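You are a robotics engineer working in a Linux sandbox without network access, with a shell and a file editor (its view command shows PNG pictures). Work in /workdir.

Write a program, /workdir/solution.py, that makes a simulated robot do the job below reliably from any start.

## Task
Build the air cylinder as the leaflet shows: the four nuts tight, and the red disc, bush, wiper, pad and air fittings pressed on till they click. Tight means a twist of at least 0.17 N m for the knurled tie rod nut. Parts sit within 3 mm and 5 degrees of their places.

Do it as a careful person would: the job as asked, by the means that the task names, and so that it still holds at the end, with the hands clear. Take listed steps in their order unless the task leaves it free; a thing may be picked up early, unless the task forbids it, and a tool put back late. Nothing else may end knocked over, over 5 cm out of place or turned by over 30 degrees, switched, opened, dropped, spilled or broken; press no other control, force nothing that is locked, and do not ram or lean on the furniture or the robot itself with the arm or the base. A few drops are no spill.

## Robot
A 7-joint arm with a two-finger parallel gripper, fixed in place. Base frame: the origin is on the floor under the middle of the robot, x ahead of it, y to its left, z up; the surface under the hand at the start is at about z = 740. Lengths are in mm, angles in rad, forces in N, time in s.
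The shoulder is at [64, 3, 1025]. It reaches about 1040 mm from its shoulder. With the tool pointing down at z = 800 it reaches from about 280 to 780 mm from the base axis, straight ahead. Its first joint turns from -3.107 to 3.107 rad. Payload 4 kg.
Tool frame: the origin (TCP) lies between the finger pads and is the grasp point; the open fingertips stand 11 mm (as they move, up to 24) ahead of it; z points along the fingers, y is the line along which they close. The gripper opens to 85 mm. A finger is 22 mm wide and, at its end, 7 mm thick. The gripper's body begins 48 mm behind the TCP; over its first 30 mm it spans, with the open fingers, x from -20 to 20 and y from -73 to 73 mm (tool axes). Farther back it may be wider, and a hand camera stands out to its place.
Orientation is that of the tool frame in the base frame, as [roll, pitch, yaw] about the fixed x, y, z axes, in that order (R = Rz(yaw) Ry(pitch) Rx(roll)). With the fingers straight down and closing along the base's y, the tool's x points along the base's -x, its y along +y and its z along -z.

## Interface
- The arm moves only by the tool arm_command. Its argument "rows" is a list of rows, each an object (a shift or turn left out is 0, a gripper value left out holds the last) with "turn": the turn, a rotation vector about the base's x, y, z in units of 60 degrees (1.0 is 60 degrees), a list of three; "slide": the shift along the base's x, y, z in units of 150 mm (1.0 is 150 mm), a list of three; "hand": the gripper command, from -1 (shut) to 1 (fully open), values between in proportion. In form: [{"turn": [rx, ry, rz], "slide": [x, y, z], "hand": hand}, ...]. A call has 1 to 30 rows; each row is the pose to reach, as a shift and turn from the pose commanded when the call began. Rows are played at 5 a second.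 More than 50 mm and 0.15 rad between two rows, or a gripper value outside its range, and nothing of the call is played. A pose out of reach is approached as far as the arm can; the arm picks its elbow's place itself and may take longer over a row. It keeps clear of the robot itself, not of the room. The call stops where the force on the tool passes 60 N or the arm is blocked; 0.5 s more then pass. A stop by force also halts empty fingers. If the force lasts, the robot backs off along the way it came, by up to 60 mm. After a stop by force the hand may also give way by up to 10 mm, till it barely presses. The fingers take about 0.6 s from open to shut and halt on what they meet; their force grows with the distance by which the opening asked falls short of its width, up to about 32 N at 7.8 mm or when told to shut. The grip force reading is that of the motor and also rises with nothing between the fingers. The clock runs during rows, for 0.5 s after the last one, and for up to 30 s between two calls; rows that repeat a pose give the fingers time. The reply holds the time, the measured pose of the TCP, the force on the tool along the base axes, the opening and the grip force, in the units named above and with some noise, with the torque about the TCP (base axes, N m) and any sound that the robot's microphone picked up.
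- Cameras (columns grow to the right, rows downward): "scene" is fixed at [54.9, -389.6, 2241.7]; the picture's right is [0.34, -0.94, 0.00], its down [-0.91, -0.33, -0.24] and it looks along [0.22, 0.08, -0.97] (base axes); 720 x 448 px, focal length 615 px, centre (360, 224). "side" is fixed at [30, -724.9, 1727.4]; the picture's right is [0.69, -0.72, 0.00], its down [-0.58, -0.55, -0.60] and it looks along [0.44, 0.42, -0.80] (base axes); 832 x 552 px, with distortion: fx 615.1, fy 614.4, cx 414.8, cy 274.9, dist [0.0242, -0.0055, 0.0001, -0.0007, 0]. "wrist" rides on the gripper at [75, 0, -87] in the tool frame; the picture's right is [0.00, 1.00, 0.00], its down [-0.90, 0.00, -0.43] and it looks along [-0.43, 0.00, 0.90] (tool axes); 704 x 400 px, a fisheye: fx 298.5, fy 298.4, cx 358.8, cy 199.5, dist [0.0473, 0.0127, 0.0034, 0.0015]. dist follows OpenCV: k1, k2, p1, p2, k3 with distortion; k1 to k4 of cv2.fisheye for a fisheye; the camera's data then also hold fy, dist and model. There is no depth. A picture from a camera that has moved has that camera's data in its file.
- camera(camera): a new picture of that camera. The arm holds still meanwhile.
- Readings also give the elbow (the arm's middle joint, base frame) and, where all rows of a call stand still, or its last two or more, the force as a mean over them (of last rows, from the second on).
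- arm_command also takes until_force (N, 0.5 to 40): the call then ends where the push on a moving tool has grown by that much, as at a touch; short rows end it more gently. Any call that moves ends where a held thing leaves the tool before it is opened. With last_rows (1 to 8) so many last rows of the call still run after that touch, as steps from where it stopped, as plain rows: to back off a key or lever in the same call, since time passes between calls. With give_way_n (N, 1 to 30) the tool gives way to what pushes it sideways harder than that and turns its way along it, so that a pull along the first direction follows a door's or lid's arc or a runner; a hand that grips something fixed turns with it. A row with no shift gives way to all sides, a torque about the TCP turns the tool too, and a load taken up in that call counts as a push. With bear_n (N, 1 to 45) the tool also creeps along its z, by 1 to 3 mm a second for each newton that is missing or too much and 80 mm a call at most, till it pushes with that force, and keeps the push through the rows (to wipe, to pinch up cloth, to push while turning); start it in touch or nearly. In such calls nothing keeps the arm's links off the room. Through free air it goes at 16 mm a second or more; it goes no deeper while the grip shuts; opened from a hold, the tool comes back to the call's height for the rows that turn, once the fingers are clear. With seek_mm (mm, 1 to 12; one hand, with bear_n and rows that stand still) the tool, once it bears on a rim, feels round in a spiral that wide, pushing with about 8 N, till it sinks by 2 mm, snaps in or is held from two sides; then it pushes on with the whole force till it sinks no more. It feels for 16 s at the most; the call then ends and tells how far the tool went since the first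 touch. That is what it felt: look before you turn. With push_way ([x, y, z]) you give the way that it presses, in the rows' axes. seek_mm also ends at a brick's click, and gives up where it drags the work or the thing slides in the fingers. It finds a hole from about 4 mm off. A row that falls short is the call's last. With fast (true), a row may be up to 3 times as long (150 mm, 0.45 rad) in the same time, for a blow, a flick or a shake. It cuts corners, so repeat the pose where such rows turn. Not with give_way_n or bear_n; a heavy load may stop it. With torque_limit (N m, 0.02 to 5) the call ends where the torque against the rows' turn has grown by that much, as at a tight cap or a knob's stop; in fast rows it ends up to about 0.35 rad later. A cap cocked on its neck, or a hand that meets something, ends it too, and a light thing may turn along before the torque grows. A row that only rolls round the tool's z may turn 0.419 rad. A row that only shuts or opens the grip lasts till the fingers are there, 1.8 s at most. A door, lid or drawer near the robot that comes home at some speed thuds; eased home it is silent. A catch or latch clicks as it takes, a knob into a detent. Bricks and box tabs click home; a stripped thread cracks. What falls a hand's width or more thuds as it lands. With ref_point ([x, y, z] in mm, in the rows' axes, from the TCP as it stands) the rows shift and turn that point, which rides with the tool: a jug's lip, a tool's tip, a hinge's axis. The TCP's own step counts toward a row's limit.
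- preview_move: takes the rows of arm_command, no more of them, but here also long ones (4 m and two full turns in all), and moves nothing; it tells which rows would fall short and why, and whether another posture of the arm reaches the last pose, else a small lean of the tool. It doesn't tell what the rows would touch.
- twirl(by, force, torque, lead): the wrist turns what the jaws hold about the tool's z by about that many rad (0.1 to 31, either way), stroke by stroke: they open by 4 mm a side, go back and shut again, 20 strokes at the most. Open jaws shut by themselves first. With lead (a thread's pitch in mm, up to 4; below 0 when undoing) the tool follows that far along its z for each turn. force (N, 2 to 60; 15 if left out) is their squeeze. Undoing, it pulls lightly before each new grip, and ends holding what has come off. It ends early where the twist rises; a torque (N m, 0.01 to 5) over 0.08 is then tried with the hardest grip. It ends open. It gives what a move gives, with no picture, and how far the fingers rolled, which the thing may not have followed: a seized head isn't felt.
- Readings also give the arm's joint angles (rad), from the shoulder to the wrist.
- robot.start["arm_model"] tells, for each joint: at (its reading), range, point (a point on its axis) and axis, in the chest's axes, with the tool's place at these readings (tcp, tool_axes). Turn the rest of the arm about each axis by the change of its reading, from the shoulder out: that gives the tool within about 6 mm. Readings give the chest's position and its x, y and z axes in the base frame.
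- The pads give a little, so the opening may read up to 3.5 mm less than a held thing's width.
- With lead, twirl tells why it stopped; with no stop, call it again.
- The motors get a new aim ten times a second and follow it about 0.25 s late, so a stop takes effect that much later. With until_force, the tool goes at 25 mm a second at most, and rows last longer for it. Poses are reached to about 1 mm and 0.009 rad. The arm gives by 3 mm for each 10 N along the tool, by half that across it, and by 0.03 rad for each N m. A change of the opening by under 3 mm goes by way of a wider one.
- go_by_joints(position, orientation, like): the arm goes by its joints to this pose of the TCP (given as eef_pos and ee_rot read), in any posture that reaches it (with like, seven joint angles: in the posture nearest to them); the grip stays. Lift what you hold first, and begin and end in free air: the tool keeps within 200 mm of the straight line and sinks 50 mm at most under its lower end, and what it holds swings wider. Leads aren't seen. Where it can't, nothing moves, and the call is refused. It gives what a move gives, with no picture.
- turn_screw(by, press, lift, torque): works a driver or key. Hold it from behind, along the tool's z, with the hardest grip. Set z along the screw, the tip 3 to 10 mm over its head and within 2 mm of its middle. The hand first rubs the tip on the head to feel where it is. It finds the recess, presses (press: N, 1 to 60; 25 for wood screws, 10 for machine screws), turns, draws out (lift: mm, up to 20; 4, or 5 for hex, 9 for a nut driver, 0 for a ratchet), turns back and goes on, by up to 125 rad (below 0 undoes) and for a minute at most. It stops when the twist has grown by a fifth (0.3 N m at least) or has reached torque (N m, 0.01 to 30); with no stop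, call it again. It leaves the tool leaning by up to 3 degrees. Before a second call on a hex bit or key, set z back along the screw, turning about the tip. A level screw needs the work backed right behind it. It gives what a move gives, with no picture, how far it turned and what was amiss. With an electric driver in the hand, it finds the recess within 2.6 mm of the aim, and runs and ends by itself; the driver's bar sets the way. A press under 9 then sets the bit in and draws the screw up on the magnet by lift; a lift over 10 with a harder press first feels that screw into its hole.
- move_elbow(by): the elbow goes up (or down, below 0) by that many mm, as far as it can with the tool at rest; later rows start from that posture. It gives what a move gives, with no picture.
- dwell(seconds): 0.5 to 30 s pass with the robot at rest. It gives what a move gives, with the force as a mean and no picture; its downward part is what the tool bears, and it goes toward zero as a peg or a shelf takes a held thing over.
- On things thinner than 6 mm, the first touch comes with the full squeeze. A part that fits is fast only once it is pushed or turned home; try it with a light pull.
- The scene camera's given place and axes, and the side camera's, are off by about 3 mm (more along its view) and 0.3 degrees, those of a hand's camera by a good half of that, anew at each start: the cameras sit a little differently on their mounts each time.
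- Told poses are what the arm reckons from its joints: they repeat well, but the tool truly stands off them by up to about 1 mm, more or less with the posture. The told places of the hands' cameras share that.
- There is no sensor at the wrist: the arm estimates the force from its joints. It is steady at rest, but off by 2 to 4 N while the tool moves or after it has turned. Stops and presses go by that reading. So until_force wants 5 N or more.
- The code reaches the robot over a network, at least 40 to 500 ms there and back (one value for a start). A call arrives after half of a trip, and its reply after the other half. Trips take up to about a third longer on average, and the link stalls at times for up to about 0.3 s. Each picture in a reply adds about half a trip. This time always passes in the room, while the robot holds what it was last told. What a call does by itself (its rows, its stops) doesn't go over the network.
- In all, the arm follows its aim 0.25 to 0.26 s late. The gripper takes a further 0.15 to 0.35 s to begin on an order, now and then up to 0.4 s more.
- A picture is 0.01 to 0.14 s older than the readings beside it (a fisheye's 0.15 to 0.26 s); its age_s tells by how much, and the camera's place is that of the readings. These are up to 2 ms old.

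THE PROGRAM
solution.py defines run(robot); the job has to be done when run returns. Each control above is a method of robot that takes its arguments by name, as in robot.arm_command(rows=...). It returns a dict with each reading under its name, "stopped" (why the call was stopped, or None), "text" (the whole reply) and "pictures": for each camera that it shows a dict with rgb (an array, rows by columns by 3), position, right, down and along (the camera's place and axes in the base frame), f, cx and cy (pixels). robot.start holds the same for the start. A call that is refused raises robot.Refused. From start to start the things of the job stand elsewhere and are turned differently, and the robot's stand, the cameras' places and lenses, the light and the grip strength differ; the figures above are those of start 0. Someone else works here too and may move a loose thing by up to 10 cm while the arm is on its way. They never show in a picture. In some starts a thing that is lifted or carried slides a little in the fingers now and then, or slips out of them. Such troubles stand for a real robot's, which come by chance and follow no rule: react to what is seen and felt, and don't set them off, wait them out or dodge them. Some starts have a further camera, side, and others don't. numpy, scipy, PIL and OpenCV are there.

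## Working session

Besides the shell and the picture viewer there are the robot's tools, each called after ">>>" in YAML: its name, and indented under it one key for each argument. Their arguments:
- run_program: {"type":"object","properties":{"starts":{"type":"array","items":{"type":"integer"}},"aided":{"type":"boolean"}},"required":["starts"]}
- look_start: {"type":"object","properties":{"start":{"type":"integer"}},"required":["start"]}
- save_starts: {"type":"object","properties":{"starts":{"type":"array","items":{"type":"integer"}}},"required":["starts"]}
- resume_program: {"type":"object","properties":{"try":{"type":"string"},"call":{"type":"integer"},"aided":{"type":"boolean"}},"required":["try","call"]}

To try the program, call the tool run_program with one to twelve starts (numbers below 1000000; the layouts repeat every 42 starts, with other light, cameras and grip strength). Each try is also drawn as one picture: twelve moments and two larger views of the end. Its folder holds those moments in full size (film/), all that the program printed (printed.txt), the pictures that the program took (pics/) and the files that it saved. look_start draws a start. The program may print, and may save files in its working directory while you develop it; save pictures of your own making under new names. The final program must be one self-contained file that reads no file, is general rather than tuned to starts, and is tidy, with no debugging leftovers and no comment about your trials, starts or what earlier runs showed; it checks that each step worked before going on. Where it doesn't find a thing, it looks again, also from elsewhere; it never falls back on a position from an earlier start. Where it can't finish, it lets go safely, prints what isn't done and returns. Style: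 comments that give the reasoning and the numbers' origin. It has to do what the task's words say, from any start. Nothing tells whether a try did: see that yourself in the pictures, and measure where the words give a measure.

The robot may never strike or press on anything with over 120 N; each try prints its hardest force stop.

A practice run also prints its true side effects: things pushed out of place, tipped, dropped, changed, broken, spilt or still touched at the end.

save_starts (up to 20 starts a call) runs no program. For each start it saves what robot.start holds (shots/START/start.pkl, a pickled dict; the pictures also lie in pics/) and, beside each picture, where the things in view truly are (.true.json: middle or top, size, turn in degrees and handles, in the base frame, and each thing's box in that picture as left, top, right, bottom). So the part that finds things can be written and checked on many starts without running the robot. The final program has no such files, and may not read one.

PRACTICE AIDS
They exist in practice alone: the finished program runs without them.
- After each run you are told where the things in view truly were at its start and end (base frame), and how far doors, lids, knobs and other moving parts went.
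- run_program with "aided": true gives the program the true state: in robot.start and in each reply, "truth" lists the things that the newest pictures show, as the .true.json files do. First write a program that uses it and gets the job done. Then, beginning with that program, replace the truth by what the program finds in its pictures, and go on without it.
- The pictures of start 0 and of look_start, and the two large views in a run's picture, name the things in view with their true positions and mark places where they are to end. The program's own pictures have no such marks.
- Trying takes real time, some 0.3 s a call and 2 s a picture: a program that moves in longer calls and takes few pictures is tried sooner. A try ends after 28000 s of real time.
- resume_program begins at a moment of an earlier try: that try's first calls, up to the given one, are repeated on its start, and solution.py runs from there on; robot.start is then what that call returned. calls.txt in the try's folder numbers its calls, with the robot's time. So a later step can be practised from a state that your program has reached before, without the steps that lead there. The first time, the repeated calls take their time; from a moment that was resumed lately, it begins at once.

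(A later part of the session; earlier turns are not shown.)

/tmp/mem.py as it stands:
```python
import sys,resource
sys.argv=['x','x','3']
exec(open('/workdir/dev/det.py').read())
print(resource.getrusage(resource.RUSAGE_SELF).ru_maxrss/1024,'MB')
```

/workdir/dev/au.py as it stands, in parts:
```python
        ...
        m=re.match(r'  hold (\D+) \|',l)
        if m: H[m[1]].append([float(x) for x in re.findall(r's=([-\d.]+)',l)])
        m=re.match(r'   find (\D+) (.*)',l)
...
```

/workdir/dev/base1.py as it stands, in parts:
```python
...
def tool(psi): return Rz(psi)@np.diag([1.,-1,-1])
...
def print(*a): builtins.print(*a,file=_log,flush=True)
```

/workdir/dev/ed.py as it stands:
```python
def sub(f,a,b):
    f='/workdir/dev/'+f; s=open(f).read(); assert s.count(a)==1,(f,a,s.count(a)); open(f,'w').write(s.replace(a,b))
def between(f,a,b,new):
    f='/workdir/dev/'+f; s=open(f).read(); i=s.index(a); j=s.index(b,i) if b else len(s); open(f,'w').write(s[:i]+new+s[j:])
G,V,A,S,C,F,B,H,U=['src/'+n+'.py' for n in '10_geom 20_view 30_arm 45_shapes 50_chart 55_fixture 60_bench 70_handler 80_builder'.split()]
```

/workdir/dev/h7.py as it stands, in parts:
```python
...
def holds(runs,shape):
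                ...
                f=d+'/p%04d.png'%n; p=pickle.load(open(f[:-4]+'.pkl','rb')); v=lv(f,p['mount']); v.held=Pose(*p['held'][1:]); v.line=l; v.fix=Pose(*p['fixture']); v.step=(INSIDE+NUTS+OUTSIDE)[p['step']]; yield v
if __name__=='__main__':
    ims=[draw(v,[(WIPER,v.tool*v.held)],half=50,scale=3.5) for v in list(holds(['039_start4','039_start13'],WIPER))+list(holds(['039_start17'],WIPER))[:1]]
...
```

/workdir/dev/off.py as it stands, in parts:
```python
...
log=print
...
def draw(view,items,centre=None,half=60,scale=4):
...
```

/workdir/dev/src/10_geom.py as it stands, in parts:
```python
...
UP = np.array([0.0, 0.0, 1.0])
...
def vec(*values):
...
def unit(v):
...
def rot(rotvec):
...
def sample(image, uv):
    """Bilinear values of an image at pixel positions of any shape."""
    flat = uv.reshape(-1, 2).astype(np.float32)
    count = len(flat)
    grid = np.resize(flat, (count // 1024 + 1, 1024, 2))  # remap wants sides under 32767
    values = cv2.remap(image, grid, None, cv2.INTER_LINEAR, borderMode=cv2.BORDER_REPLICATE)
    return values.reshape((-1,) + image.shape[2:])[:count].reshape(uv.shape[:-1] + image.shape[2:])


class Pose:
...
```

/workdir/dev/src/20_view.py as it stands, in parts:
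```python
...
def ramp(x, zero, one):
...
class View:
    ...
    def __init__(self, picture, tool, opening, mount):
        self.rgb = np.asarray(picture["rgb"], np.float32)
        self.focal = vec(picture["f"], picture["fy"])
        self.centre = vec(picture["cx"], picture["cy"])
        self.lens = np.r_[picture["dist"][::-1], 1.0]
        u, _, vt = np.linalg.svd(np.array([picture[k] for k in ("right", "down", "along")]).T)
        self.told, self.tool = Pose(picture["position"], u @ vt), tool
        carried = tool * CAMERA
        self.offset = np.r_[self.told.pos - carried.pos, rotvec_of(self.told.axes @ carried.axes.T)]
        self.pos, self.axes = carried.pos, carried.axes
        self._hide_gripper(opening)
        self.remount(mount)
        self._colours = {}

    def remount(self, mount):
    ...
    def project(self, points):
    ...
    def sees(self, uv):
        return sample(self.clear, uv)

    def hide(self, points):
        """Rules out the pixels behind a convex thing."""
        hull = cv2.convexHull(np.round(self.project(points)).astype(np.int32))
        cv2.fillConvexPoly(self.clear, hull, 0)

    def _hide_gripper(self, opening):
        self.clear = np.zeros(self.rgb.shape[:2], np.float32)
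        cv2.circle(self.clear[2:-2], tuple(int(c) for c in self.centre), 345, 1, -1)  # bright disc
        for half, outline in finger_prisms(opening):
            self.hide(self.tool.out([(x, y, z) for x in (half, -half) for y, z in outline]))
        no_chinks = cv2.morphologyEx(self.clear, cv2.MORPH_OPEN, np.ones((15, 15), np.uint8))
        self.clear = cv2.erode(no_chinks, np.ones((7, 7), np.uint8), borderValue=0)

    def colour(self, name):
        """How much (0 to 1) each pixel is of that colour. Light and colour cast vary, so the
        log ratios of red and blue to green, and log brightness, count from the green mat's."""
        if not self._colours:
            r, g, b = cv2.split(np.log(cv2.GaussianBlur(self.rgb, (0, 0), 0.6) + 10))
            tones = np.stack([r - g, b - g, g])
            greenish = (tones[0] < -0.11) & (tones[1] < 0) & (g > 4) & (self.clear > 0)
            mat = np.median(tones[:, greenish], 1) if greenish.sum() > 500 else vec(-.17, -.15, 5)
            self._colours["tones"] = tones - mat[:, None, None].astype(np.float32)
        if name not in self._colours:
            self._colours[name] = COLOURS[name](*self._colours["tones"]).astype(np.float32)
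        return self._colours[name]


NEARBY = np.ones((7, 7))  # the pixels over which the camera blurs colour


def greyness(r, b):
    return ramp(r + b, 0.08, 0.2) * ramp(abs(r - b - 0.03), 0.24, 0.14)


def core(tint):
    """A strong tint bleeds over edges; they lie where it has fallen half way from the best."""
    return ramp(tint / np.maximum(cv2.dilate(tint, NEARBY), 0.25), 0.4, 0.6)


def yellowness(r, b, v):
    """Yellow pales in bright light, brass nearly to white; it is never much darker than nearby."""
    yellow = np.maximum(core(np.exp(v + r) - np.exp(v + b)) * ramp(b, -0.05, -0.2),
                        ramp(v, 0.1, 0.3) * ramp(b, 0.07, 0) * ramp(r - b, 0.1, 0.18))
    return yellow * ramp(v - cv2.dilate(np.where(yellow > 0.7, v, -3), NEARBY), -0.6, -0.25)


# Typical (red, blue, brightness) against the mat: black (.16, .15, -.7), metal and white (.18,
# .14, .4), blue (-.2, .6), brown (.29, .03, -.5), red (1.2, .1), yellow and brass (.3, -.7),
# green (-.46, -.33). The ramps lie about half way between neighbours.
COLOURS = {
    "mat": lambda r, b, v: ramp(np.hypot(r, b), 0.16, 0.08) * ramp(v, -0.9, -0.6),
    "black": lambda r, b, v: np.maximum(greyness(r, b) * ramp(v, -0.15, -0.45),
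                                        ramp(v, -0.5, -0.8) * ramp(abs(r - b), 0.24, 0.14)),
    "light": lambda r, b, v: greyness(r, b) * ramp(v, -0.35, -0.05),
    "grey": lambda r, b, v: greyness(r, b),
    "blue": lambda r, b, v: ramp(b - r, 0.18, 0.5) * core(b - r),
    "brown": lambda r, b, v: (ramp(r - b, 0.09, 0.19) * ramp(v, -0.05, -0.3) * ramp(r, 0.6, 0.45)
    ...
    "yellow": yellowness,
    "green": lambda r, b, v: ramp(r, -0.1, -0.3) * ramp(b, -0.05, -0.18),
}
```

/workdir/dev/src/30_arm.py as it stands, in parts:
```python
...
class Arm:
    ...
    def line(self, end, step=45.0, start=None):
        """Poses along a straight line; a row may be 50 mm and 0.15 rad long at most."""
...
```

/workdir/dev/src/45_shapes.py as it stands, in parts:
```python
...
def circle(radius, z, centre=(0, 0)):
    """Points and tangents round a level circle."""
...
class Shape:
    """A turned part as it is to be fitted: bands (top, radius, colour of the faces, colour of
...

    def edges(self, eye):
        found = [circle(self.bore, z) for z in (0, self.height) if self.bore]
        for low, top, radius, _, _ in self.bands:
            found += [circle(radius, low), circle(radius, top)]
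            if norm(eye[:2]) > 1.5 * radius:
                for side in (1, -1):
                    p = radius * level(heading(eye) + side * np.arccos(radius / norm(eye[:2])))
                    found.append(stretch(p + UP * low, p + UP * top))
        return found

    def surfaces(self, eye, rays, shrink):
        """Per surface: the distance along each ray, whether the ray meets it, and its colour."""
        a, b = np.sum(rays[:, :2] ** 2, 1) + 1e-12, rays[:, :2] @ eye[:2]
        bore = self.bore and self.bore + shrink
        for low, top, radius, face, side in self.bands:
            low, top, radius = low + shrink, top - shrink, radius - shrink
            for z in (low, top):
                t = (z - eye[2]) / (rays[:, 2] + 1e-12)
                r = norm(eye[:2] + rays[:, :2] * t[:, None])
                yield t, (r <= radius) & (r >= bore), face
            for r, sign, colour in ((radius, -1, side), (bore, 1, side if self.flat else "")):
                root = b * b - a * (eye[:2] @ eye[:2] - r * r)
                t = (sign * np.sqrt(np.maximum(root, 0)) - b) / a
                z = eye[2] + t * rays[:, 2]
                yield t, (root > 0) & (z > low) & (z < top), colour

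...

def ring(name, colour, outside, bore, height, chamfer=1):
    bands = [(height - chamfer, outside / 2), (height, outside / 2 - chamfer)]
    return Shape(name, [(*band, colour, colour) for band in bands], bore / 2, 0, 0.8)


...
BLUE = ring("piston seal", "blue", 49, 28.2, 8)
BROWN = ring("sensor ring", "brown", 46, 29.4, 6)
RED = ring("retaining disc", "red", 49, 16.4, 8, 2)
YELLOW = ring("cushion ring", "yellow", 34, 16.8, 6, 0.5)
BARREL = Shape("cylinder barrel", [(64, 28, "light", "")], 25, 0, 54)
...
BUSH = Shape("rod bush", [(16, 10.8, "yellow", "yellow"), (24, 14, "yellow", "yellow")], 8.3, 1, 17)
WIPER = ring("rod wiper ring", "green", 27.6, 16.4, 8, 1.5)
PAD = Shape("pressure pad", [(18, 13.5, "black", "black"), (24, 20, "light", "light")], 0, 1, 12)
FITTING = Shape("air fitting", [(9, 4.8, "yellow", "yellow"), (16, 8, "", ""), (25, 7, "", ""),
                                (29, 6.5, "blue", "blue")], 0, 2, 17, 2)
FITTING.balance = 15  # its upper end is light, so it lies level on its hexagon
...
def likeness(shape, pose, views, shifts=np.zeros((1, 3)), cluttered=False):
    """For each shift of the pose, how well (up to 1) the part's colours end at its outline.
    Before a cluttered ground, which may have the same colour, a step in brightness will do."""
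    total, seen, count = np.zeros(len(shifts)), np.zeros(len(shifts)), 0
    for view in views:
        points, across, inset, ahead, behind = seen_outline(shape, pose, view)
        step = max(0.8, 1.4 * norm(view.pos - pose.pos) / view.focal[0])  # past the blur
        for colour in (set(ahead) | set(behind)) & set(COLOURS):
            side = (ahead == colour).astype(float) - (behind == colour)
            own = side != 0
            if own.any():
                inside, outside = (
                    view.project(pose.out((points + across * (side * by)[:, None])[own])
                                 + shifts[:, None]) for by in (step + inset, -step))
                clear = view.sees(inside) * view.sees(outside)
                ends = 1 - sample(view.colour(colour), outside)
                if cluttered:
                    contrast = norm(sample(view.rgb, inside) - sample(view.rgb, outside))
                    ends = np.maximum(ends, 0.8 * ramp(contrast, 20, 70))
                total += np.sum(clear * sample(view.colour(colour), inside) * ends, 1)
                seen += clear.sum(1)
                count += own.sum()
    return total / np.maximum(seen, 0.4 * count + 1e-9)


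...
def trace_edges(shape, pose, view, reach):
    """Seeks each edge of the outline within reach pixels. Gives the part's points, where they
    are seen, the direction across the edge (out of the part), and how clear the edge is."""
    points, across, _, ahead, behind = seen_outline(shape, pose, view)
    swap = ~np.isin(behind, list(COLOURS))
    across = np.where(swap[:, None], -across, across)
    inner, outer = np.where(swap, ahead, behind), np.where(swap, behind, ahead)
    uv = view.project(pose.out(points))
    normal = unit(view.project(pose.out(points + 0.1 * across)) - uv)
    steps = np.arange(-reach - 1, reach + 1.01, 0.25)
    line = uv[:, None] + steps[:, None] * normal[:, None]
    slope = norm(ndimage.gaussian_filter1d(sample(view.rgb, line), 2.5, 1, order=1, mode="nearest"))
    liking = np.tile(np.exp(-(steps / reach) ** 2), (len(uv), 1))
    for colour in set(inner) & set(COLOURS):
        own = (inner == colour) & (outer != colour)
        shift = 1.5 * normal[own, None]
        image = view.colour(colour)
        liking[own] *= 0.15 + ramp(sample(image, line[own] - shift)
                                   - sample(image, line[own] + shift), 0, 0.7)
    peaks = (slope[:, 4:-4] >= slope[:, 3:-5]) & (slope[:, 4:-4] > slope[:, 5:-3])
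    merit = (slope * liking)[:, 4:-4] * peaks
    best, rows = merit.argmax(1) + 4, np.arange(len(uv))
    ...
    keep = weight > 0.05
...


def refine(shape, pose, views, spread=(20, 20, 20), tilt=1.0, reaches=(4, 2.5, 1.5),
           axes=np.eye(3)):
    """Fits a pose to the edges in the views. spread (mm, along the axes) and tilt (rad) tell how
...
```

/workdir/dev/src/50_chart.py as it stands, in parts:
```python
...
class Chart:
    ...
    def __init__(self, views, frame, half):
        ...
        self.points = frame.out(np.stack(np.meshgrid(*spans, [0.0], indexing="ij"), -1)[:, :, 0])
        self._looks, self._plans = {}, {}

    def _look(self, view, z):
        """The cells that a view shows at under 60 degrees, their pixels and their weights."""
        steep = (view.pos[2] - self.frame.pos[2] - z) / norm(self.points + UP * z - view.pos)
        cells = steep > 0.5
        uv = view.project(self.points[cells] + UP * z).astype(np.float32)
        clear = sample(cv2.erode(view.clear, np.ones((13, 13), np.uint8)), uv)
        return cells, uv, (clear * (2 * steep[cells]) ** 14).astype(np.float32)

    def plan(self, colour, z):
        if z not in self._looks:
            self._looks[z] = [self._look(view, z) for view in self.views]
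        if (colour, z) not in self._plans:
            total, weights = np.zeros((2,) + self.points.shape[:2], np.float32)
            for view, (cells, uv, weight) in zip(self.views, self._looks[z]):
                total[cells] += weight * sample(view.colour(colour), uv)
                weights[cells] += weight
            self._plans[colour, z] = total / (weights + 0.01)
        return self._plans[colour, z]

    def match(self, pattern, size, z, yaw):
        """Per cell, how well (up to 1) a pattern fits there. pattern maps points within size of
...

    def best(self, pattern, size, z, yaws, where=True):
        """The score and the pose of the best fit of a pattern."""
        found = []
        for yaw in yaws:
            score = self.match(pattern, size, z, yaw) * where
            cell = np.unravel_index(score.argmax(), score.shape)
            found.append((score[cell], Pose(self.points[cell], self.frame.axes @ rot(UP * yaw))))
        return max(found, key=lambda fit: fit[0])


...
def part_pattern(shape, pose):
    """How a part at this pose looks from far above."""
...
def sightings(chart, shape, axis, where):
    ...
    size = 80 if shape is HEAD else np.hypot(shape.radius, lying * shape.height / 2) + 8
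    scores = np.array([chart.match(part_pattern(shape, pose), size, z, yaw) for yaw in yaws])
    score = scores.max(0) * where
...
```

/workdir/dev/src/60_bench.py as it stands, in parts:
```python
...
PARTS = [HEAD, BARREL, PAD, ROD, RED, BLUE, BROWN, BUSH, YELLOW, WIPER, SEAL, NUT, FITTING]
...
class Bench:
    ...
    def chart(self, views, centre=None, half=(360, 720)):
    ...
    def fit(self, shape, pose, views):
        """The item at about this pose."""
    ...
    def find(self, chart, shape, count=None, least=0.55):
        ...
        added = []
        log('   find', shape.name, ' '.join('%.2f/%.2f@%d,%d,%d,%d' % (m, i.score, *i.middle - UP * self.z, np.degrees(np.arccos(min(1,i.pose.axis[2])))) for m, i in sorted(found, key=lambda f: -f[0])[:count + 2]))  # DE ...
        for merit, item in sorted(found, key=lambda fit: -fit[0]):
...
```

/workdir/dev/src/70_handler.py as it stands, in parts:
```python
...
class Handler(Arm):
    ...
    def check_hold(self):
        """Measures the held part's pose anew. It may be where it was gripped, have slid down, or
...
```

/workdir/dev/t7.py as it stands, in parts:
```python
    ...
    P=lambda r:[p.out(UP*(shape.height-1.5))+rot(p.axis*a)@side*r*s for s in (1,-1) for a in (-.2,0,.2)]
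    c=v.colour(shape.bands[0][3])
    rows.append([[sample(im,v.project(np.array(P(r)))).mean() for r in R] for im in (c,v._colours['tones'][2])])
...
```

View /tmp/a.png

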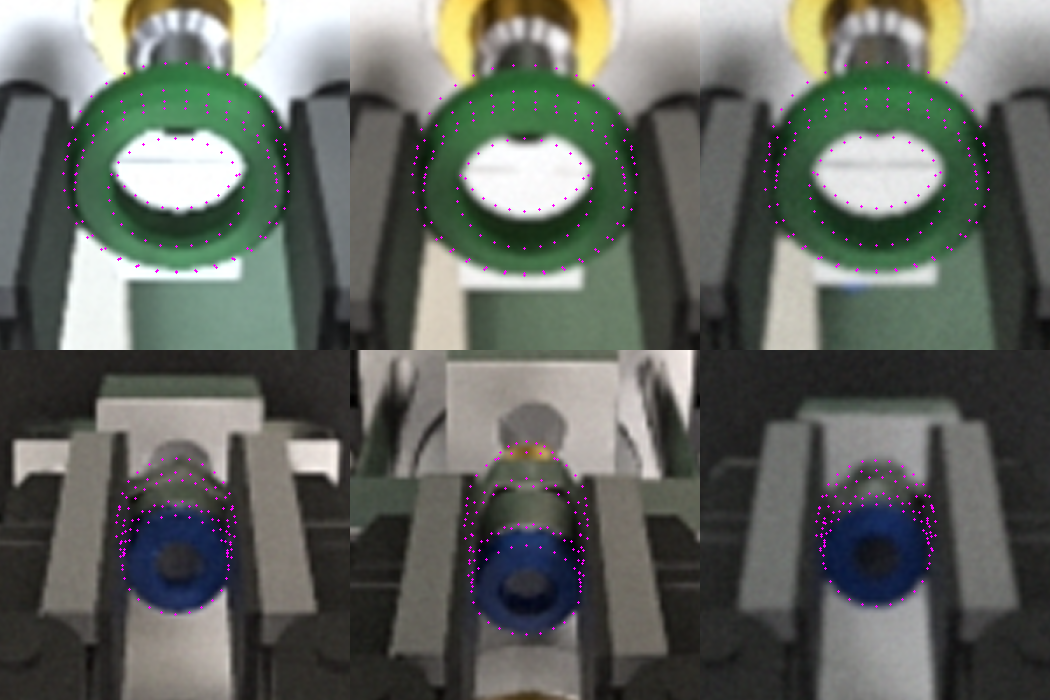

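```bash
cd /workdir/dev; python - <<'E'
from ed import *
# memory
sub(G,"""    return values.reshape((-1,) + image.shape[2:])[:count].reshape(uv.shape[:-1] + image.shape[2:])""",
"""    values = values.reshape((-1,) + image.shape[2:])[:count].astype(np.float32)
    return values.reshape(uv.shape[:-1] + image.shape[2:])""")
sub(V,'self.rgb = np.asarray(picture["rgb"], np.float32)','self.rgb = np.array(picture["rgb"], np.uint8)')
sub(V,"        self._colours = {}\n","        self.colours = self._sort_colours()\n")
sub(V,"self.clear = np.zeros(self.rgb.shape[:2], np.float32)","self.clear = np.zeros(self.rgb.shape[:2], np.uint8)")
sub(V,"""        return sample(self.clear, uv)
""","""        return sample(self.clear, uv)

    def shows(self, colour, uv):
        \"\"\"How much (0 to 1) these pixels are of that colour.\"\"\"
        return sample(self.colours[colour], uv) / 255
""")
between(V,"    def colour(self, name):","NEARBY =",'''    def _sort_colours(self):
        """Light and colour cast vary, so the log ratios of red and blue to green, and the log
        brightness, count from those of the bench's green mat."""
        r, g, b = cv2.split(np.log(cv2.GaussianBlur(self.rgb.astype(np.float32), (0, 0), 0.6) + 10))
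        tones = np.stack([r - g, b - g, g])
        greenish = (tones[0] < -0.11) & (tones[1] < 0) & (g > 4) & (self.clear > 0)
        mat = np.median(tones[:, greenish], 1) if greenish.sum() > 500 else vec(-0.17, -0.15, 5)
        tones -= mat[:, None, None]
        return {name: np.uint8(255 * share(*tones)) for name, share in COLOURS.items()}


''')
sub(V,'''    "grey": lambda r, b, v: greyness(r, b),\n''','')
sub(S,"1 - sample(view.colour(colour), outside)","1 - view.shows(colour, outside)")
sub(S,"sample(view.colour(colour), inside)","view.shows(colour, inside)")
sub(S,"""        image = view.colour(colour)
        liking[own] *= 0.15 + ramp(sample(image, line[own] - shift)
                                   - sample(image, line[own] + shift), 0, 0.7)""",
"""        liking[own] *= 0.15 + ramp(view.shows(colour, line[own] - shift)
                                   - view.shows(colour, line[own] + shift), 0, 0.7)""")
between(C,"        self._looks, self._plans","    def match(",'''        self._plans = {}

    def plan(self, colour, z):
        """Each cell takes its colour from the views that show it most steeply."""
        if z not in self._plans:
            sums = np.zeros((len(COLOURS) + 1,) + self.points.shape[:2], np.float32)
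            points = self.points + UP * z
            for view in self.views:
                steep = unit(view.pos - points)[..., 2]
                cells = np.nonzero(steep > 0.5)
                uv = view.project(points[cells])
                clear = sample(cv2.erode(view.clear, np.ones((13, 13))), uv) > 0
                (rows, columns), uv = np.array(cells)[:, clear], uv[clear]
                shares = np.array([view.shows(name, uv) for name in COLOURS] + [view.sees(uv)])
                sums[:, rows, columns] += shares * (2 * steep[rows, columns]) ** 14
            self._plans[z] = dict(zip(COLOURS, sums[:-1] / (sums[-1] + 0.01)))
        return self._plans[z][colour]

''')
between(C,"    scores = np.array([chart.match(","\n\n\n",'''    score, best_yaw = np.zeros((2,) + where.shape)
    for yaw in yaws:
        match = chart.match(part_pattern(shape, pose), size, z, yaw) * where
        score, best_yaw = np.maximum(match, score), np.where(match > score, yaw, best_yaw)
    peaks = np.argwhere((score == ndimage.maximum_filter(score, 9)) & (score > 0.2))
    peaks = sorted(map(tuple, peaks), key=lambda cell: -score[cell])
    return [(score[cell], chart.pose(cell, best_yaw[cell]) * pose) for cell in peaks]''')
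sub(C,"""            found.append((score[cell], Pose(self.points[cell], self.frame.axes @ rot(UP * yaw))))
        return max(found, key=lambda fit: fit[0])
""","""            found.append((score[cell], self.pose(cell, yaw)))
        return max(found, key=lambda fit: fit[0])

    def pose(self, cell, yaw):
        return Pose(self.points[cell].copy(), self.frame.axes @ rot(UP * yaw))
""")
# chamfers
sub(S,"""        found = [circle(self.bore, z) for z in (0, self.height) if self.bore]
        for low, top, radius, _, _ in self.bands:
            found += [circle(radius, low), circle(radius, top)]
""","""        found = []
        for low, top, radius, _, _ in self.bands:
            found += [circle(r, z) for r in (radius, self.hollow(radius)) for z in (low, top) if r]
""")
sub(S,"""    def edges(self, eye):
        found = []""","""    def hollow(self, radius):
        \"\"\"The bore in the band with this radius. Rings are chamfered alike inside and outside.\"\"\"
        return self.bore + (self.radius - radius) * self.flat

    def edges(self, eye):
        found = []""")
sub(S,"""        bore = self.bore and self.bore + shrink
        for low, top, radius, face, side in self.bands:
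""","""        for low, top, radius, face, side in self.bands:
            bore = self.bore and self.hollow(radius) + shrink
""")
between(S,"def ring(","\n\n\n",'''def ring(name, colour, outside, bore, height, chamfer=1):
    narrow = outside / 2 - chamfer
    bands = [(chamfer, narrow), (height - chamfer, outside / 2), (height, narrow)]
    return Shape(name, [(*band, colour, colour) for band in bands], bore / 2, 1, 0.8)''')
sub(S,'''FITTING = Shape("air fitting", [(9, 4.8, "yellow", "yellow"), (16, 8, "", ""), (25, 7, "", ""),
                                (29, 6.5, "blue", "blue")], 0, 2, 17, 2)''','''FITTING = Shape("air fitting", [(2, 3, "yellow", "yellow"), (9, 4.8, "yellow", "yellow"),
                                (16, 8, "", ""), (25, 7, "", ""), (29, 6.5, "blue", "blue")],
                0, 3, 17, 2)''')
E
cat > h8.py <<'E'
from h7 import *
import off
class HH(Handler):
    def __init__(s,v,shape): s.v=v; s.tool=v.tool; s.shape=shape; s.held=v.held
    def look(s): return s.v
    def put_down(s): pass
def test(shape,runs=('038','039'),verbose=False):
    out=[]; L=[]
    off.log=lambda *a:L.append(' '.join(a))
    for v in holds(runs,shape):
        try: HH(v,shape).check_hold()
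        except Setback: pass
        out.append([float(x) for x in re.findall(r's=([-\d.]+)',L[-1])])
        if verbose or np.argmax(out[-1]): print('   ',v.file[14:],L[-1])
    h=np.array(out); print('%-16s n=%d mean %.2f min %.2f leads %.2f %.2f'%(shape.name,len(h),h[:,0].mean(),h[:,0].min(),(h[:,1]-h[:,0]).max(),(h[:,2]-h[:,0]).max()))
def quick(shape,V): 
    s=[likeness(shape,refine(shape,v.tool*v.held,[v],(1,.3,.3),.004,(2.5,1.5),v.tool.axes),[v],cluttered=True)[0] for v in V]; return '%.2f/%.2f'%(np.mean(s),min(s))
import re
if __name__=='__main__':
    for sh,col,o,b,h in ((WIPER,'green',28,16.4,8),(BLUE,'blue',49,28.2,8),(RED,'red',49,16.4,8),(YELLOW,'yellow',34,16.4,6),(BROWN,'brown',46,28.2,6)):
        V=list(holds(('038','039'),sh))[::2]
        print(sh.name,[(c,quick(ring('x',col,o,b,h,c),V)) for c in (.5,1,1.5,2)])
    test(FITTING)
E
python h8.py; python /tmp/mem.py
```

```text
rod wiper ring [(0.5, '0.25/0.14'), (1, '0.43/0.28'), (1.5, '0.57/0.44'), (2, '0.67/0.53')]
piston seal [(0.5, '0.84/0.77'), (1, '0.93/0.78'), (1.5, '0.91/0.81'), (2, '0.80/0.65')]
retaining disc [(0.5, '0.64/0.56'), (1, '0.87/0.84'), (1.5, '0.93/0.90'), (2, '0.89/0.86')]
cushion ring [(0.5, '0.94/0.86'), (1, '0.93/0.85'), (1.5, '0.86/0.79'), (2, '0.66/0.55')]
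sensor ring [(0.5, '0.84/0.77'), (1, '0.87/0.83'), (1.5, '0.82/0.77'), (2, '0.62/0.56')]
    038_start0/p0522.png   hold air fitting | [-0.3 -0.   0. ] 0.00 s=0.38 | [ 0.  -0.   4.8] -0.00 s=0.09 | [-5.5 -0.   8.1] 0.03 s=0.41 NOTENOTE
    038_start2/p0527.png   hold air fitting | [-0.4 -0.2 -0. ] 0.00 s=0.64 | [ 0.7 -0.1  0.4] 0.00 s=0.35 | [-2.7 -0.1  9.7] 0.17 s=0.65 NOTENOTE
    038_start3/p0510.png   hold air fitting | [-0.4 -0.1  0. ] 0.00 s=0.30 | [-0.  -0.1  3.7] 0.00 s=0.05 | [-3.5  0.2  7.2] 0.09 s=0.55 NOTENOTE
    038_start5/p0509.png   hold air fitting | [ 0.5 -0.2  0.1] 0.00 s=0.34 | [-0.  -0.   4.7] 0.00 s=0.07 | [-6.4  0.4  8.9] -0.01 s=0.35 NOTENOTE
    039_start12/p0497.png   hold air fitting | [-0.  0.  0.] -0.00 s=0.60 | [-0.6  0.1  0.7] 0.00 s=0.51 | [-14.8  -0.2   1.5] -0.42 s=0.66 NOTENOTE
    039_start13/p0570.png   hold air fitting | [-0.2  0.1 -0. ] 0.00 s=0.58 | [ 0.7 -0.1  0.6] 0.00 s=0.40 | [-1.  -0.3  5.4] 0.13 s=0.60 NOTENOTE
    039_start17/p0602.png   hold air fitting | [ 0. -0. -0.] -0.00 s=0.45 | [-0.7 -0.   1. ] -0.00 s=0.36 | [-14.2  -0.1   3.1] -0.34 s=0.61 NOTENOTE
    039_start17/p0631.png   hold air fitting | [0.1 0.1 0. ] 0.00 s=0.29 | [-0.  -0.   4.8] -0.00 s=0.05 | [-6.5  0.1  9.1] 0.00 s=0.42 NOTENOTE
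    039_start18/p0498.png   hold air fitting | [ 0.  -0.1  0. ] 0.00 s=0.39 | [0. 0. 4.] 0.00 s=0.09 | [-3.2  0.1  7. ] 0.08 s=0.45 NOTENOTE
    039_start18/p0527.png   hold air fitting | [ 0.5 -0.2 -0. ] 0.00 s=0.53 | [ 0.6 -0.2 -0.2] 0.00 s=0.37 | [-2.  -0.3  7.5] 0.15 s=0.61 NOTENOTE
    039_start7/p0526.png   hold air fitting | [-0.5  0.  -0. ] 0.00 s=0.23 | [-0.  -0.   3.1] 0.00 s=0.10 | [-6.5 -0.3  7.3] 0.00 s=0.32 NOTENOTE
    039_start9/p0552.png   hold air fitting | [ 0.1 -0.1  0. ] 0.00 s=0.36 | [-0.  0.  4.] 0.00 s=0.09 | [-5.5  0.5  7.3] -0.00 s=0.37 NOTENOTE
air fitting      n=30 mean 0.54 min 0.23 leads -0.09 0.25
3 (4+21s) 17 
260.8671875 MB
```

```bash
cd /workdir/dev; python - <<'E'
from ed import *
sub(S,'''FITTING = Shape("air fitting", [(2, 3, "yellow", "yellow"), (9, 4.8, "yellow", "yellow"),
                                (16, 8, "", ""), (25, 7, "", ""), (29, 6.5, "blue", "blue")],
                0, 3, 17, 2)''','''FITTING = Shape("air fitting", [(9, 4.8, "yellow", "yellow"), (16, 8, "", ""), (25, 7, "", ""),
                                (29, 6.5, "blue", "blue")], 0, 2, 17, 2)''')
from h7 import *
V=[list(holds([r],FITTING))[k] for r,k in (('038_start0',0),('038_start3/',0),('039_start7',0),('039_start18',0),('039_start18',1))]
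rows=[]
for mode in (0,1):
    ims=[]
    for v in V:
        if mode: v.rgb=np.dstack([v.colours['yellow'],v.clear*60,v.colours['blue']])
        ims.append(draw(v,[(FITTING,v.tool*v.held)],half=36,scale=3.5))
    rows.append(np.hstack(ims))
Image.fromarray(np.vstack(rows)).save('/tmp/a.png')
E
```

```text
Traceback (most recent call last):
  File "<stdin>", line 7, in <module>
  File "/workdir/dev/h7.py", line 4, in holds
    L=open(d+'/log.txt').read().split('\n'); n=None
      ~~~~^^^^^^^^^^^^^^
NotADirectoryError: [Errno 20] Not a directory: '/workdir/runs/038_start3/calls.txt/log.txt'
```

View /tmp/a.png

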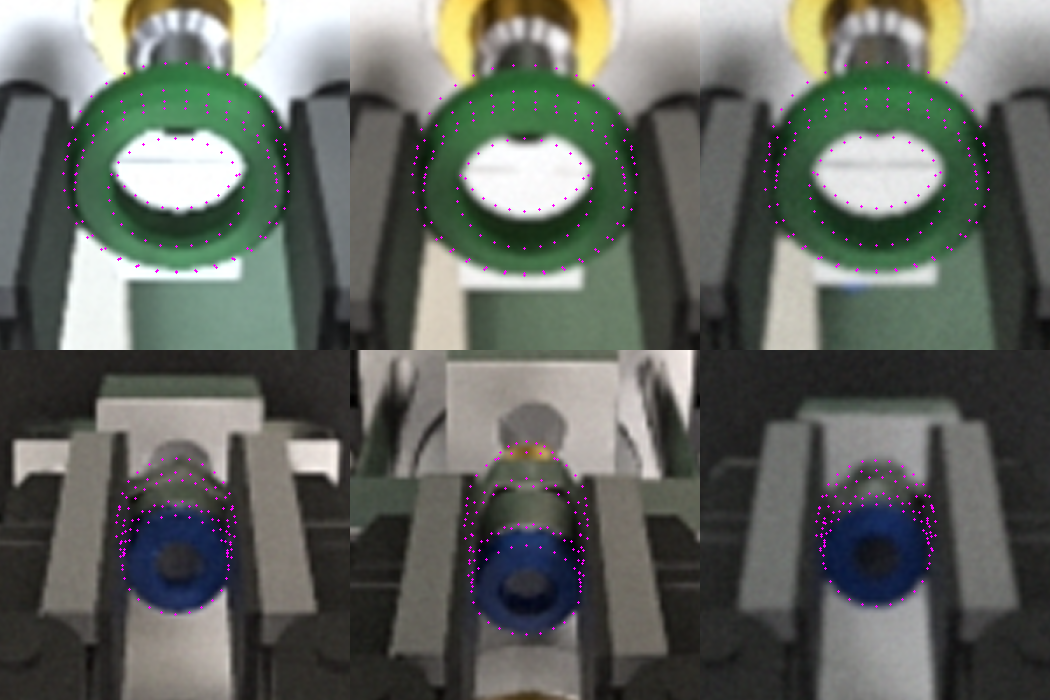

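```bash
cd /workdir/dev; python - <<'E'
from h7 import *
V=[list(holds([r],FITTING))[k] for r,k in (('038_start0',0),('039_start17',0),('039_start7',0),('039_start18',0),('039_start18',1))]
rows=[]
for mode in (0,1):
    ims=[]
    for v in V:
        if mode: v.rgb=np.dstack([v.colours['yellow'],v.clear*60,v.colours['blue']])
        ims.append(draw(v,[(FITTING,v.tool*v.held)],half=36,scale=3.5))
    rows.append(np.hstack(ims))
Image.fromarray(np.vstack(rows)).save('/tmp/b.png')
E
```

```text
(no output)
```

View /tmp/b.png

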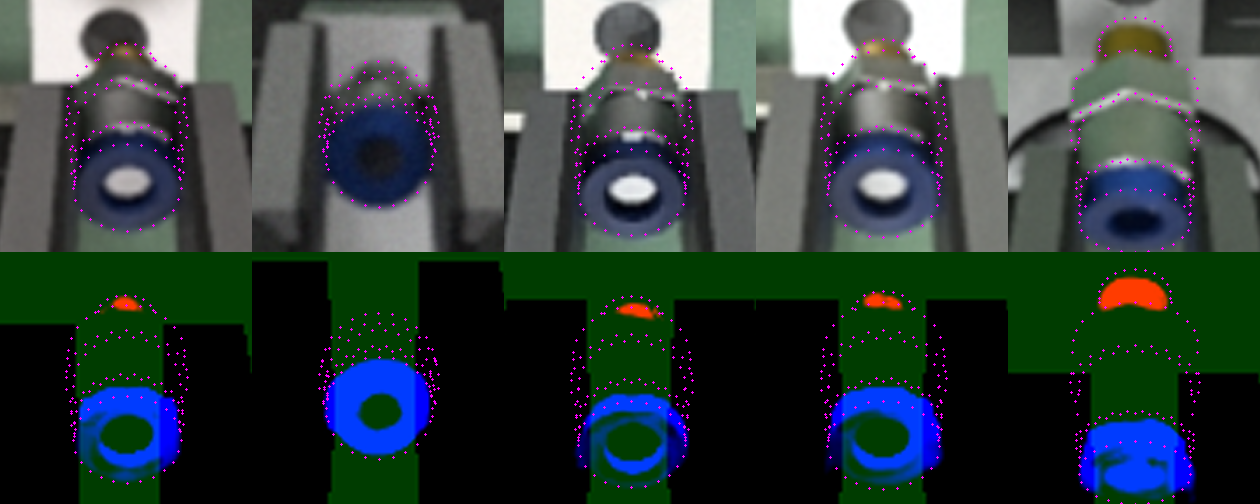

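```bash
cd /workdir/dev; python - <<'E'
from ed import *
sub(V,'''    "blue": lambda r, b, v: ramp(b - r, 0.18, 0.5) * core(b - r),''','''    "blue": lambda r, b, v: ramp(b - r, 0.3, 0.6),
    "bluish": lambda r, b, v: ramp(b - r, 0.16, 0.42),''')
between(V,'def core(','# Typical (red','''def yellowness(r, b, v):
    """Yellow pales in bright light, brass nearly to white, and its tint bleeds over edges. So
    its edge is put where tint or brightness has fallen half way from the best nearby."""
    tint, nearby = np.exp(v + r) - np.exp(v + b), np.ones((7, 7))
    share = tint / np.maximum(cv2.dilate(tint, nearby), 0.25)
    yellow = np.maximum(ramp(share, 0.4, 0.6) * ramp(b, -0.05, -0.2),
                        ramp(v, 0.1, 0.3) * ramp(b, 0.07, 0) * ramp(r - b, 0.1, 0.18))
    return yellow * ramp(v - cv2.dilate(np.where(yellow > 0.7, v, -3), nearby), -0.6, -0.25)


''')
between(V,'NEARBY =','def greyness','')
sub(S,'(29, 6.5, "blue", "blue")','(29, 6.5, "bluish", "bluish")')
sub(S,'"red", 49, 16.4, 8, 2)','"red", 49, 16.4, 8, 1.5)')
sub(S,'"green", 27.6, 16.4, 8, 1.5)','"green", 27.4, 16.8, 8, 1.8)')
sub(S,'"yellow", 34, 16.8, 6, 0.5)','"yellow", 34, 16.6, 6, 0.8)')
sub(S,'"brown", 46, 29.4, 6)','"brown", 46, 28.8, 6, 0.7)')
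from h8 import *
for sh in (WIPER,BLUE,RED,YELLOW,BROWN): print(sh.name,quick(sh,list(holds(('038','039'),sh))[::2]))
V=list(holds(('038','039'),WIPER))[::2]
print([(o,b,c,quick(ring('x','green',o,b,8,c),V)) for o,b,c in ((27,16.8,1.8),(27.4,17.4,1.8),(27,17.4,1.5),(27.4,16.8,2.3))])
V=list(holds(('038','039'),FITTING))
top=[(25, 7, "", ""),(29, 6.5, "bluish", "bluish")]
for st in ([(9,4.8,'yellow','yellow'),(16, 8, "", "")],[(9,4.3,'yellow','yellow'),(16, 8, "", "")],[(9,4.0,'yellow','yellow'),(16, 8, "", "")],[(9,4.3,'yellow','yellow'),(16, 7.6, "", "")],[(9,4.0,'yellow','yellow'),(16, 7.6, "", "")]):
    print(st,quick(Shape('f',st+top,0,2,17),V))
E
sed -i 's/c=v.colour(shape.bands\[0\]\[3\])/c=v.colours[shape.bands[0][3]]/; s/for im in (c,v._colours\[.tones.\]\[2\])/for im in (c,)/' t7.py; python t7.py 2>&1 | grep '\[\['
```

```text
rod wiper ring 0.70/0.54
piston seal 0.92/0.78
retaining disc 0.93/0.90
cushion ring 0.93/0.86
sensor ring 0.91/0.89
[(27, 16.8, 1.8, '0.69/0.53'), (27.4, 17.4, 1.8, '0.71/0.54'), (27, 17.4, 1.5, '0.72/0.54'), (27.4, 16.8, 2.3, '0.67/0.54')]
[(9, 4.8, 'yellow', 'yellow'), (16, 8, '', '')] 0.78/0.52
[(9, 4.3, 'yellow', 'yellow'), (16, 8, '', '')] 0.77/0.41
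[(9, 4.0, 'yellow', 'yellow'), (16, 8, '', '')] 0.76/0.41
[(9, 4.3, 'yellow', 'yellow'), (16, 7.6, '', '')] 0.80/0.54
[(9, 4.0, 'yellow', 'yellow'), (16, 7.6, '', '')] 0.76/0.41
piston seal [[0.72, 0.67, 0.73, 0.66, 0.67, 0.66], [0.76, 0.76, 0.71, 0.74, 0.62, 0.73]]
retaining disc [[0.66, 0.72, 0.72, 0.74, 0.76, 0.73], [0.7, 0.75, 0.72, 0.81, 0.81, 0.79]]
rod wiper ring [[0.55, 0.54, 0.64, 0.63, 0.65, 0.63], [0.57, 0.6, 0.64, 0.64, 0.58, 0.58]]
sensor ring [[0.92, 0.88, 0.89, 0.88, 0.82, 0.9], [0.88, 0.87, 0.88, 0.86, 0.78, 0.9]]
```

```bash
cd /workdir/dev; python - <<'E'
from ed import *
sub(S,'"green", 27.4, 16.8, 8, 1.8)','"green", 27.8, 16.8, 8, 1.5)')
sub(V,'ramp(r, -0.1, -0.3) * ramp(b, -0.05, -0.18)','ramp(r - 0.2 * v, -0.12, -0.3) * ramp(b, -0.05, -0.18)')
sub(S,'[(9, 4.8, "yellow", "yellow"), (16, 8, "", "")','[(9, 4.5, "yellow", "yellow"), (16, 7.8, "", "")')
from h8 import *
print(quick(WIPER,list(holds(('038','039'),WIPER))))
test(FITTING)
E
python t7.py 2>&1 | grep 'wiper.*\[\['; sed -i 's/ramp(r - 0.2 \* v, -0.12, -0.3)/ramp(r - 0.3 * v, -0.12, -0.3)/' src/20_view.py;  python t7.py 2>&1 | grep 'wiper.*\[\['; python -c "
from h8 import *
print(quick(WIPER,list(holds(('038','039'),WIPER))))"
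```

```text
0.50/0.31
air fitting      n=30 mean 0.79 min 0.55 leads -0.08 -0.02
rod wiper ring [[0.73, 0.76, 0.76, 0.79, 0.81, 0.8], [0.83, 0.79, 0.82, 0.83, 0.78, 0.75]]
rod wiper ring [[0.76, 0.79, 0.78, 0.82, 0.84, 0.84], [0.83, 0.78, 0.82, 0.83, 0.79, 0.75]]
0.45/0.25
```

```bash
cd /workdir/dev; for cfg in "0.0 27.4 16.8 1.8 0.8" "0.15 27.4 16.8 1.8 0.8" "0.15 27.4 16.8 1.8 1.0" "0.15 27.2 17.2 1.5 1.0"; do set -- $cfg; sed -i -E "s/ramp\(r - [0-9.]+ \* v, -0.12, -0.3\)/ramp(r - $1 * v, -0.12, -0.3)/" src/20_view.py; sed -i -E "s/\"green\", [0-9.]+, [0-9.]+, 8, [0-9.]+\)/\"green\", $2, $3, 8, $4)/; s/step = max\([0-9.]+, 1.4/step = max($5, 1.4/" src/45_shapes.py; echo $cfg; python t7.py 2>&1 | grep 'wiper.*\[\['; python -c "
from h8 import *
print(quick(WIPER,list(holds(('038','039'),WIPER))))"; done
```

```text
0.0 27.4 16.8 1.8 0.8
rod wiper ring [[0.57, 0.56, 0.65, 0.64, 0.67, 0.65], [0.58, 0.62, 0.66, 0.66, 0.6, 0.59]]
0.69/0.52
0.15 27.4 16.8 1.8 0.8
rod wiper ring [[0.66, 0.69, 0.72, 0.72, 0.76, 0.73], [0.71, 0.73, 0.75, 0.75, 0.71, 0.69]]
0.59/0.44
0.15 27.4 16.8 1.8 1.0
rod wiper ring [[0.66, 0.69, 0.72, 0.72, 0.76, 0.73], [0.8, 0.83, 0.82, 0.83, 0.79, 0.78]]
0.65/0.47
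0.15 27.2 17.2 1.5 1.0
rod wiper ring [[0.61, 0.6, 0.62, 0.65, 0.7, 0.67], [0.79, 0.8, 0.78, 0.79, 0.76, 0.75]]
0.65/0.46
```

```bash
cd /workdir/dev; set -- 0.1 27.4 16.8 1.8 1.0; sed -i -E "s/ramp\(r - [0-9.]+ \* v, -0.12, -0.3\)/ramp(r - $1 * v, -0.12, -0.3)/" src/20_view.py; sed -i -E "s/\"green\", [0-9.]+, [0-9.]+, 8, [0-9.]+\)/\"green\", $2, $3, 8, $4)/; s/step = max\([0-9.]+, 1.4/step = max($5, 1.4/" src/45_shapes.py; (python det.py x > /tmp/det.txt 2>&1 &) ; python -c "
from h8 import *
for s in PARTS: test(s)" | cut -c1-200; sleep 100; cat /tmp/det.txt; ./lf 039_start17 'JOB 0' 'HELD barrel seal' | cut -c1-170 | head -40
```

```text
cylinder head    n=16 mean 0.91 min 0.87 leads -0.12 -0.29
    038_start31/p0179.png   hold cylinder barrel | [-0.1  0.4  0.4] 0.00 s=0.55 | [-0.1  0.6  1.2] 0.00 s=0.58 | [ 8.4  0.2 -4.7] 0.08 s=0.28 NOTE
    039_start9/p0213.png   hold cylinder barrel | [-0.4 -0.2  0.4] 0.00 s=0.54 | [-0.  -0.2  0.5] -0.00 s=0.58 | [ 5.9 -0.8 -3.9] 0.04 s=0.41 NOTE
cylinder barrel  n=16 mean 0.60 min 0.53 leads 0.04 -0.12
pressure pad     n=15 mean 0.79 min 0.75 leads -0.09 -0.22
    038_start0/p0084.png   hold piston rod | [-1.2  0.3 -0.1] -0.00 s=0.50 | [-6.2  0.1  3.6] -0.00 s=0.67 | [-6.8  0.4  4.4] 0.01 s=0.68 NOTENOTE
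    038_start11/p0095.png   hold piston rod | [0.3 0.1 0.1] -0.00 s=0.55 | [2.9 0.2 0.9] -0.00 s=0.30 | [-2.1  0.1  5.8] -0.08 s=0.58 NOTENOTE
    038_start4/p0083.png   hold piston rod | [0.3 0.2 0.3] 0.00 s=0.71 | [-1.7  0.2  2.4] 0.01 s=0.77 | [-0.5  0.1  1.7] 0.02 s=0.72 NOTE
    038_start5/p0073.png   hold piston rod | [ 0.5 -0.5  0. ] 0.00 s=0.49 | [-1.  -0.8  3.9] -0.00 s=0.54 | [-5.1 -1.3  8.2] -0.10 s=0.56 NOTENOTE
    039_start18/p0069.png   hold piston rod | [ 0.1  0.1 -0.1] 0.00 s=0.52 | [0.5 0.5 2.7] 0.01 s=0.55 | [-1.5  0.5  5.8] -0.03 s=0.44 NOTE
    039_start4/p0094.png   hold piston rod | [-0.7 -0.3 -0. ] 0.00 s=0.64 | [-1.9  0.  -0. ] 0.00 s=0.72 | [-2.1 -0.3 -1.1] -0.00 s=0.70 NOTE
    039_start9/p0077.png   hold piston rod | [-0.1 -0.1  0.1] -0.00 s=0.63 | [-0.1 -0.   3. ] -0.00 s=0.67 | [-0.5 -0.1  3.7] -0.00 s=0.61 NOTE
piston rod       n=16 mean 0.64 min 0.49 leads 0.17 0.18
retaining disc   n=16 mean 0.97 min 0.95 leads -0.11 -0.27
piston seal      n=16 mean 0.97 min 0.88 leads -0.02 -0.20
sensor ring      n=16 mean 0.96 min 0.94 leads -0.11 -0.28
rod bush         n=15 mean 0.85 min 0.78 leads -0.11 -0.24
cushion ring     n=16 mean 0.95 min 0.88 leads -0.11 -0.28
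rod wiper ring   n=20 mean 0.69 min 0.50 leads -0.11 -0.23
barrel seal      n=16 mean 0.86 min 0.63 leads -0.06 -0.04
tie rod nut      n=64 mean 0.90 min 0.60 leads -0.07 -0.20
air fitting      n=30 mean 0.85 min 0.64 leads -0.08 -0.06
JOB 0 fit barrel seal after call 43 real 1078
 #44 9 [530.7, 22.3, 847.9] y0.88 l-0.05 -0.17 o 70.4 0.0 t 135.4 
 TRUTH [546.0, 33.0, 746.0] fix [ 35.7 132.8] foot -2.0 tilt 9 yaw -87.0
 recheck barrel seal 1 [545.23 33.23 746.74] moved [-0.03 0.16 0. ] tilt 10.3 s 0.86 False
 #46 4 [539.9, 29.6, 779.9] y0.87 l-0.04 -0.18 o 70.4 0.1 t 138.9 
 TRUTH [546.0, 33.0, 746.0] fix [ 35.7 132.8] foot -2.0 tilt 9 yaw -87.0
 recheck barrel seal 2 [545.16 33.53 746.74] moved [-0.07 0.3 0. ] tilt 10.3 s 0.78 False
 #48 4 until=6 [543.1, 31.9, 761.4] y0.85 l-0.04 -0.18 o 70.4 0.0 t 142.9 
 #49 2 [543.6, 31.9, 764.2] y0.85 l-0.04 -0.18 o 44.4 0.9 t 144.7 
 #50 2 [543.4, 31.7, 764.3] y0.85 l-0.04 -0.18 o 70.4 0.1 t 147.1 
 #51 2 [540.2, 29.3, 779.9] y0.86 l-0.04 -0.18 o 70.4 0.0 t 148.4 
SETBACK the barrel seal could not be got between the fingers
 #52 2 [540.2, 29.3, 779.6] y0.86 l-0.04 -0.17 o 70.4 0.1 t 149.7 
 #53 10 [488.0, -89.3, 949.5] y1.43 l-0.00 -0.45 o 85.1 0.1 t 152.8 
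 TRUTH [554.0, 28.0, 746.0] fix [ 43.7 127.8] foot -1.0 tilt 9 yaw -92.0
 #55 7 [617.7, 7.9, 949.1] y1.64 l0.00 -0.45 o 85.1 0.1 t 156.1 
 TRUTH [554.0, 28.0, 746.0] fix [ 43.7 127.8] foot -1.0 tilt 9 yaw -92.0
 #57 6 [488.0, 89.4, 948.4] y1.85 l-0.00 -0.44 o 85.1 0.0 t 158.8 
 TRUTH [554.0, 28.0, 746.0] fix [ 43.7 127.8] foot -1.0 tilt 9 yaw -92.0
 find barrel seal 0.11/0.20@480,-66,56,70 0.10/0.16@493,-116,34,0 0.07/0.07@521,-54,34,0
 find barrel seal 
 find barrel seal 1.06/0.80@553,27,7,10
 #59 9 [548.6, 10.4, 847.7] y1.27 l-0.00 -0.18 o 70.4 0.0 t 169.7 
 TRUTH [554.0, 28.0, 746.0] fix [ 43.7 127.8] foot -1.0 tilt 9 yaw -92.0
 recheck barrel seal 1 [553.79 27.63 746.74] moved [ 0.03 -0.18 0. ] tilt 10.3 s 0.90 False
 #61 4 [552.0, 21.9, 779.0] y1.27 l0.00 -0.18 o 70.4 0.2 t 172.5 
 TRUTH [554.0, 28.0, 746.0] fix [ 43.7 127.8] foot -1.0 tilt 9 yaw -92.0
 recheck barrel seal 2 [553.85 27.63 746.74] moved [0.06 0. 0. ] tilt 10.3 s 0.84 False
 #63 4 until=6 [552.6, 25.2, 761.6] y1.27 l0.00 -0.18 o 70.4 0.1 t 175.9 
 #64 2 [552.9, 25.0, 762.0] y1.28 l-0.00 -0.18 o 57.2 42.2 t 177.7 
HELD barrel seal [-0.04 -0. 17.52] pitch -0.003
```

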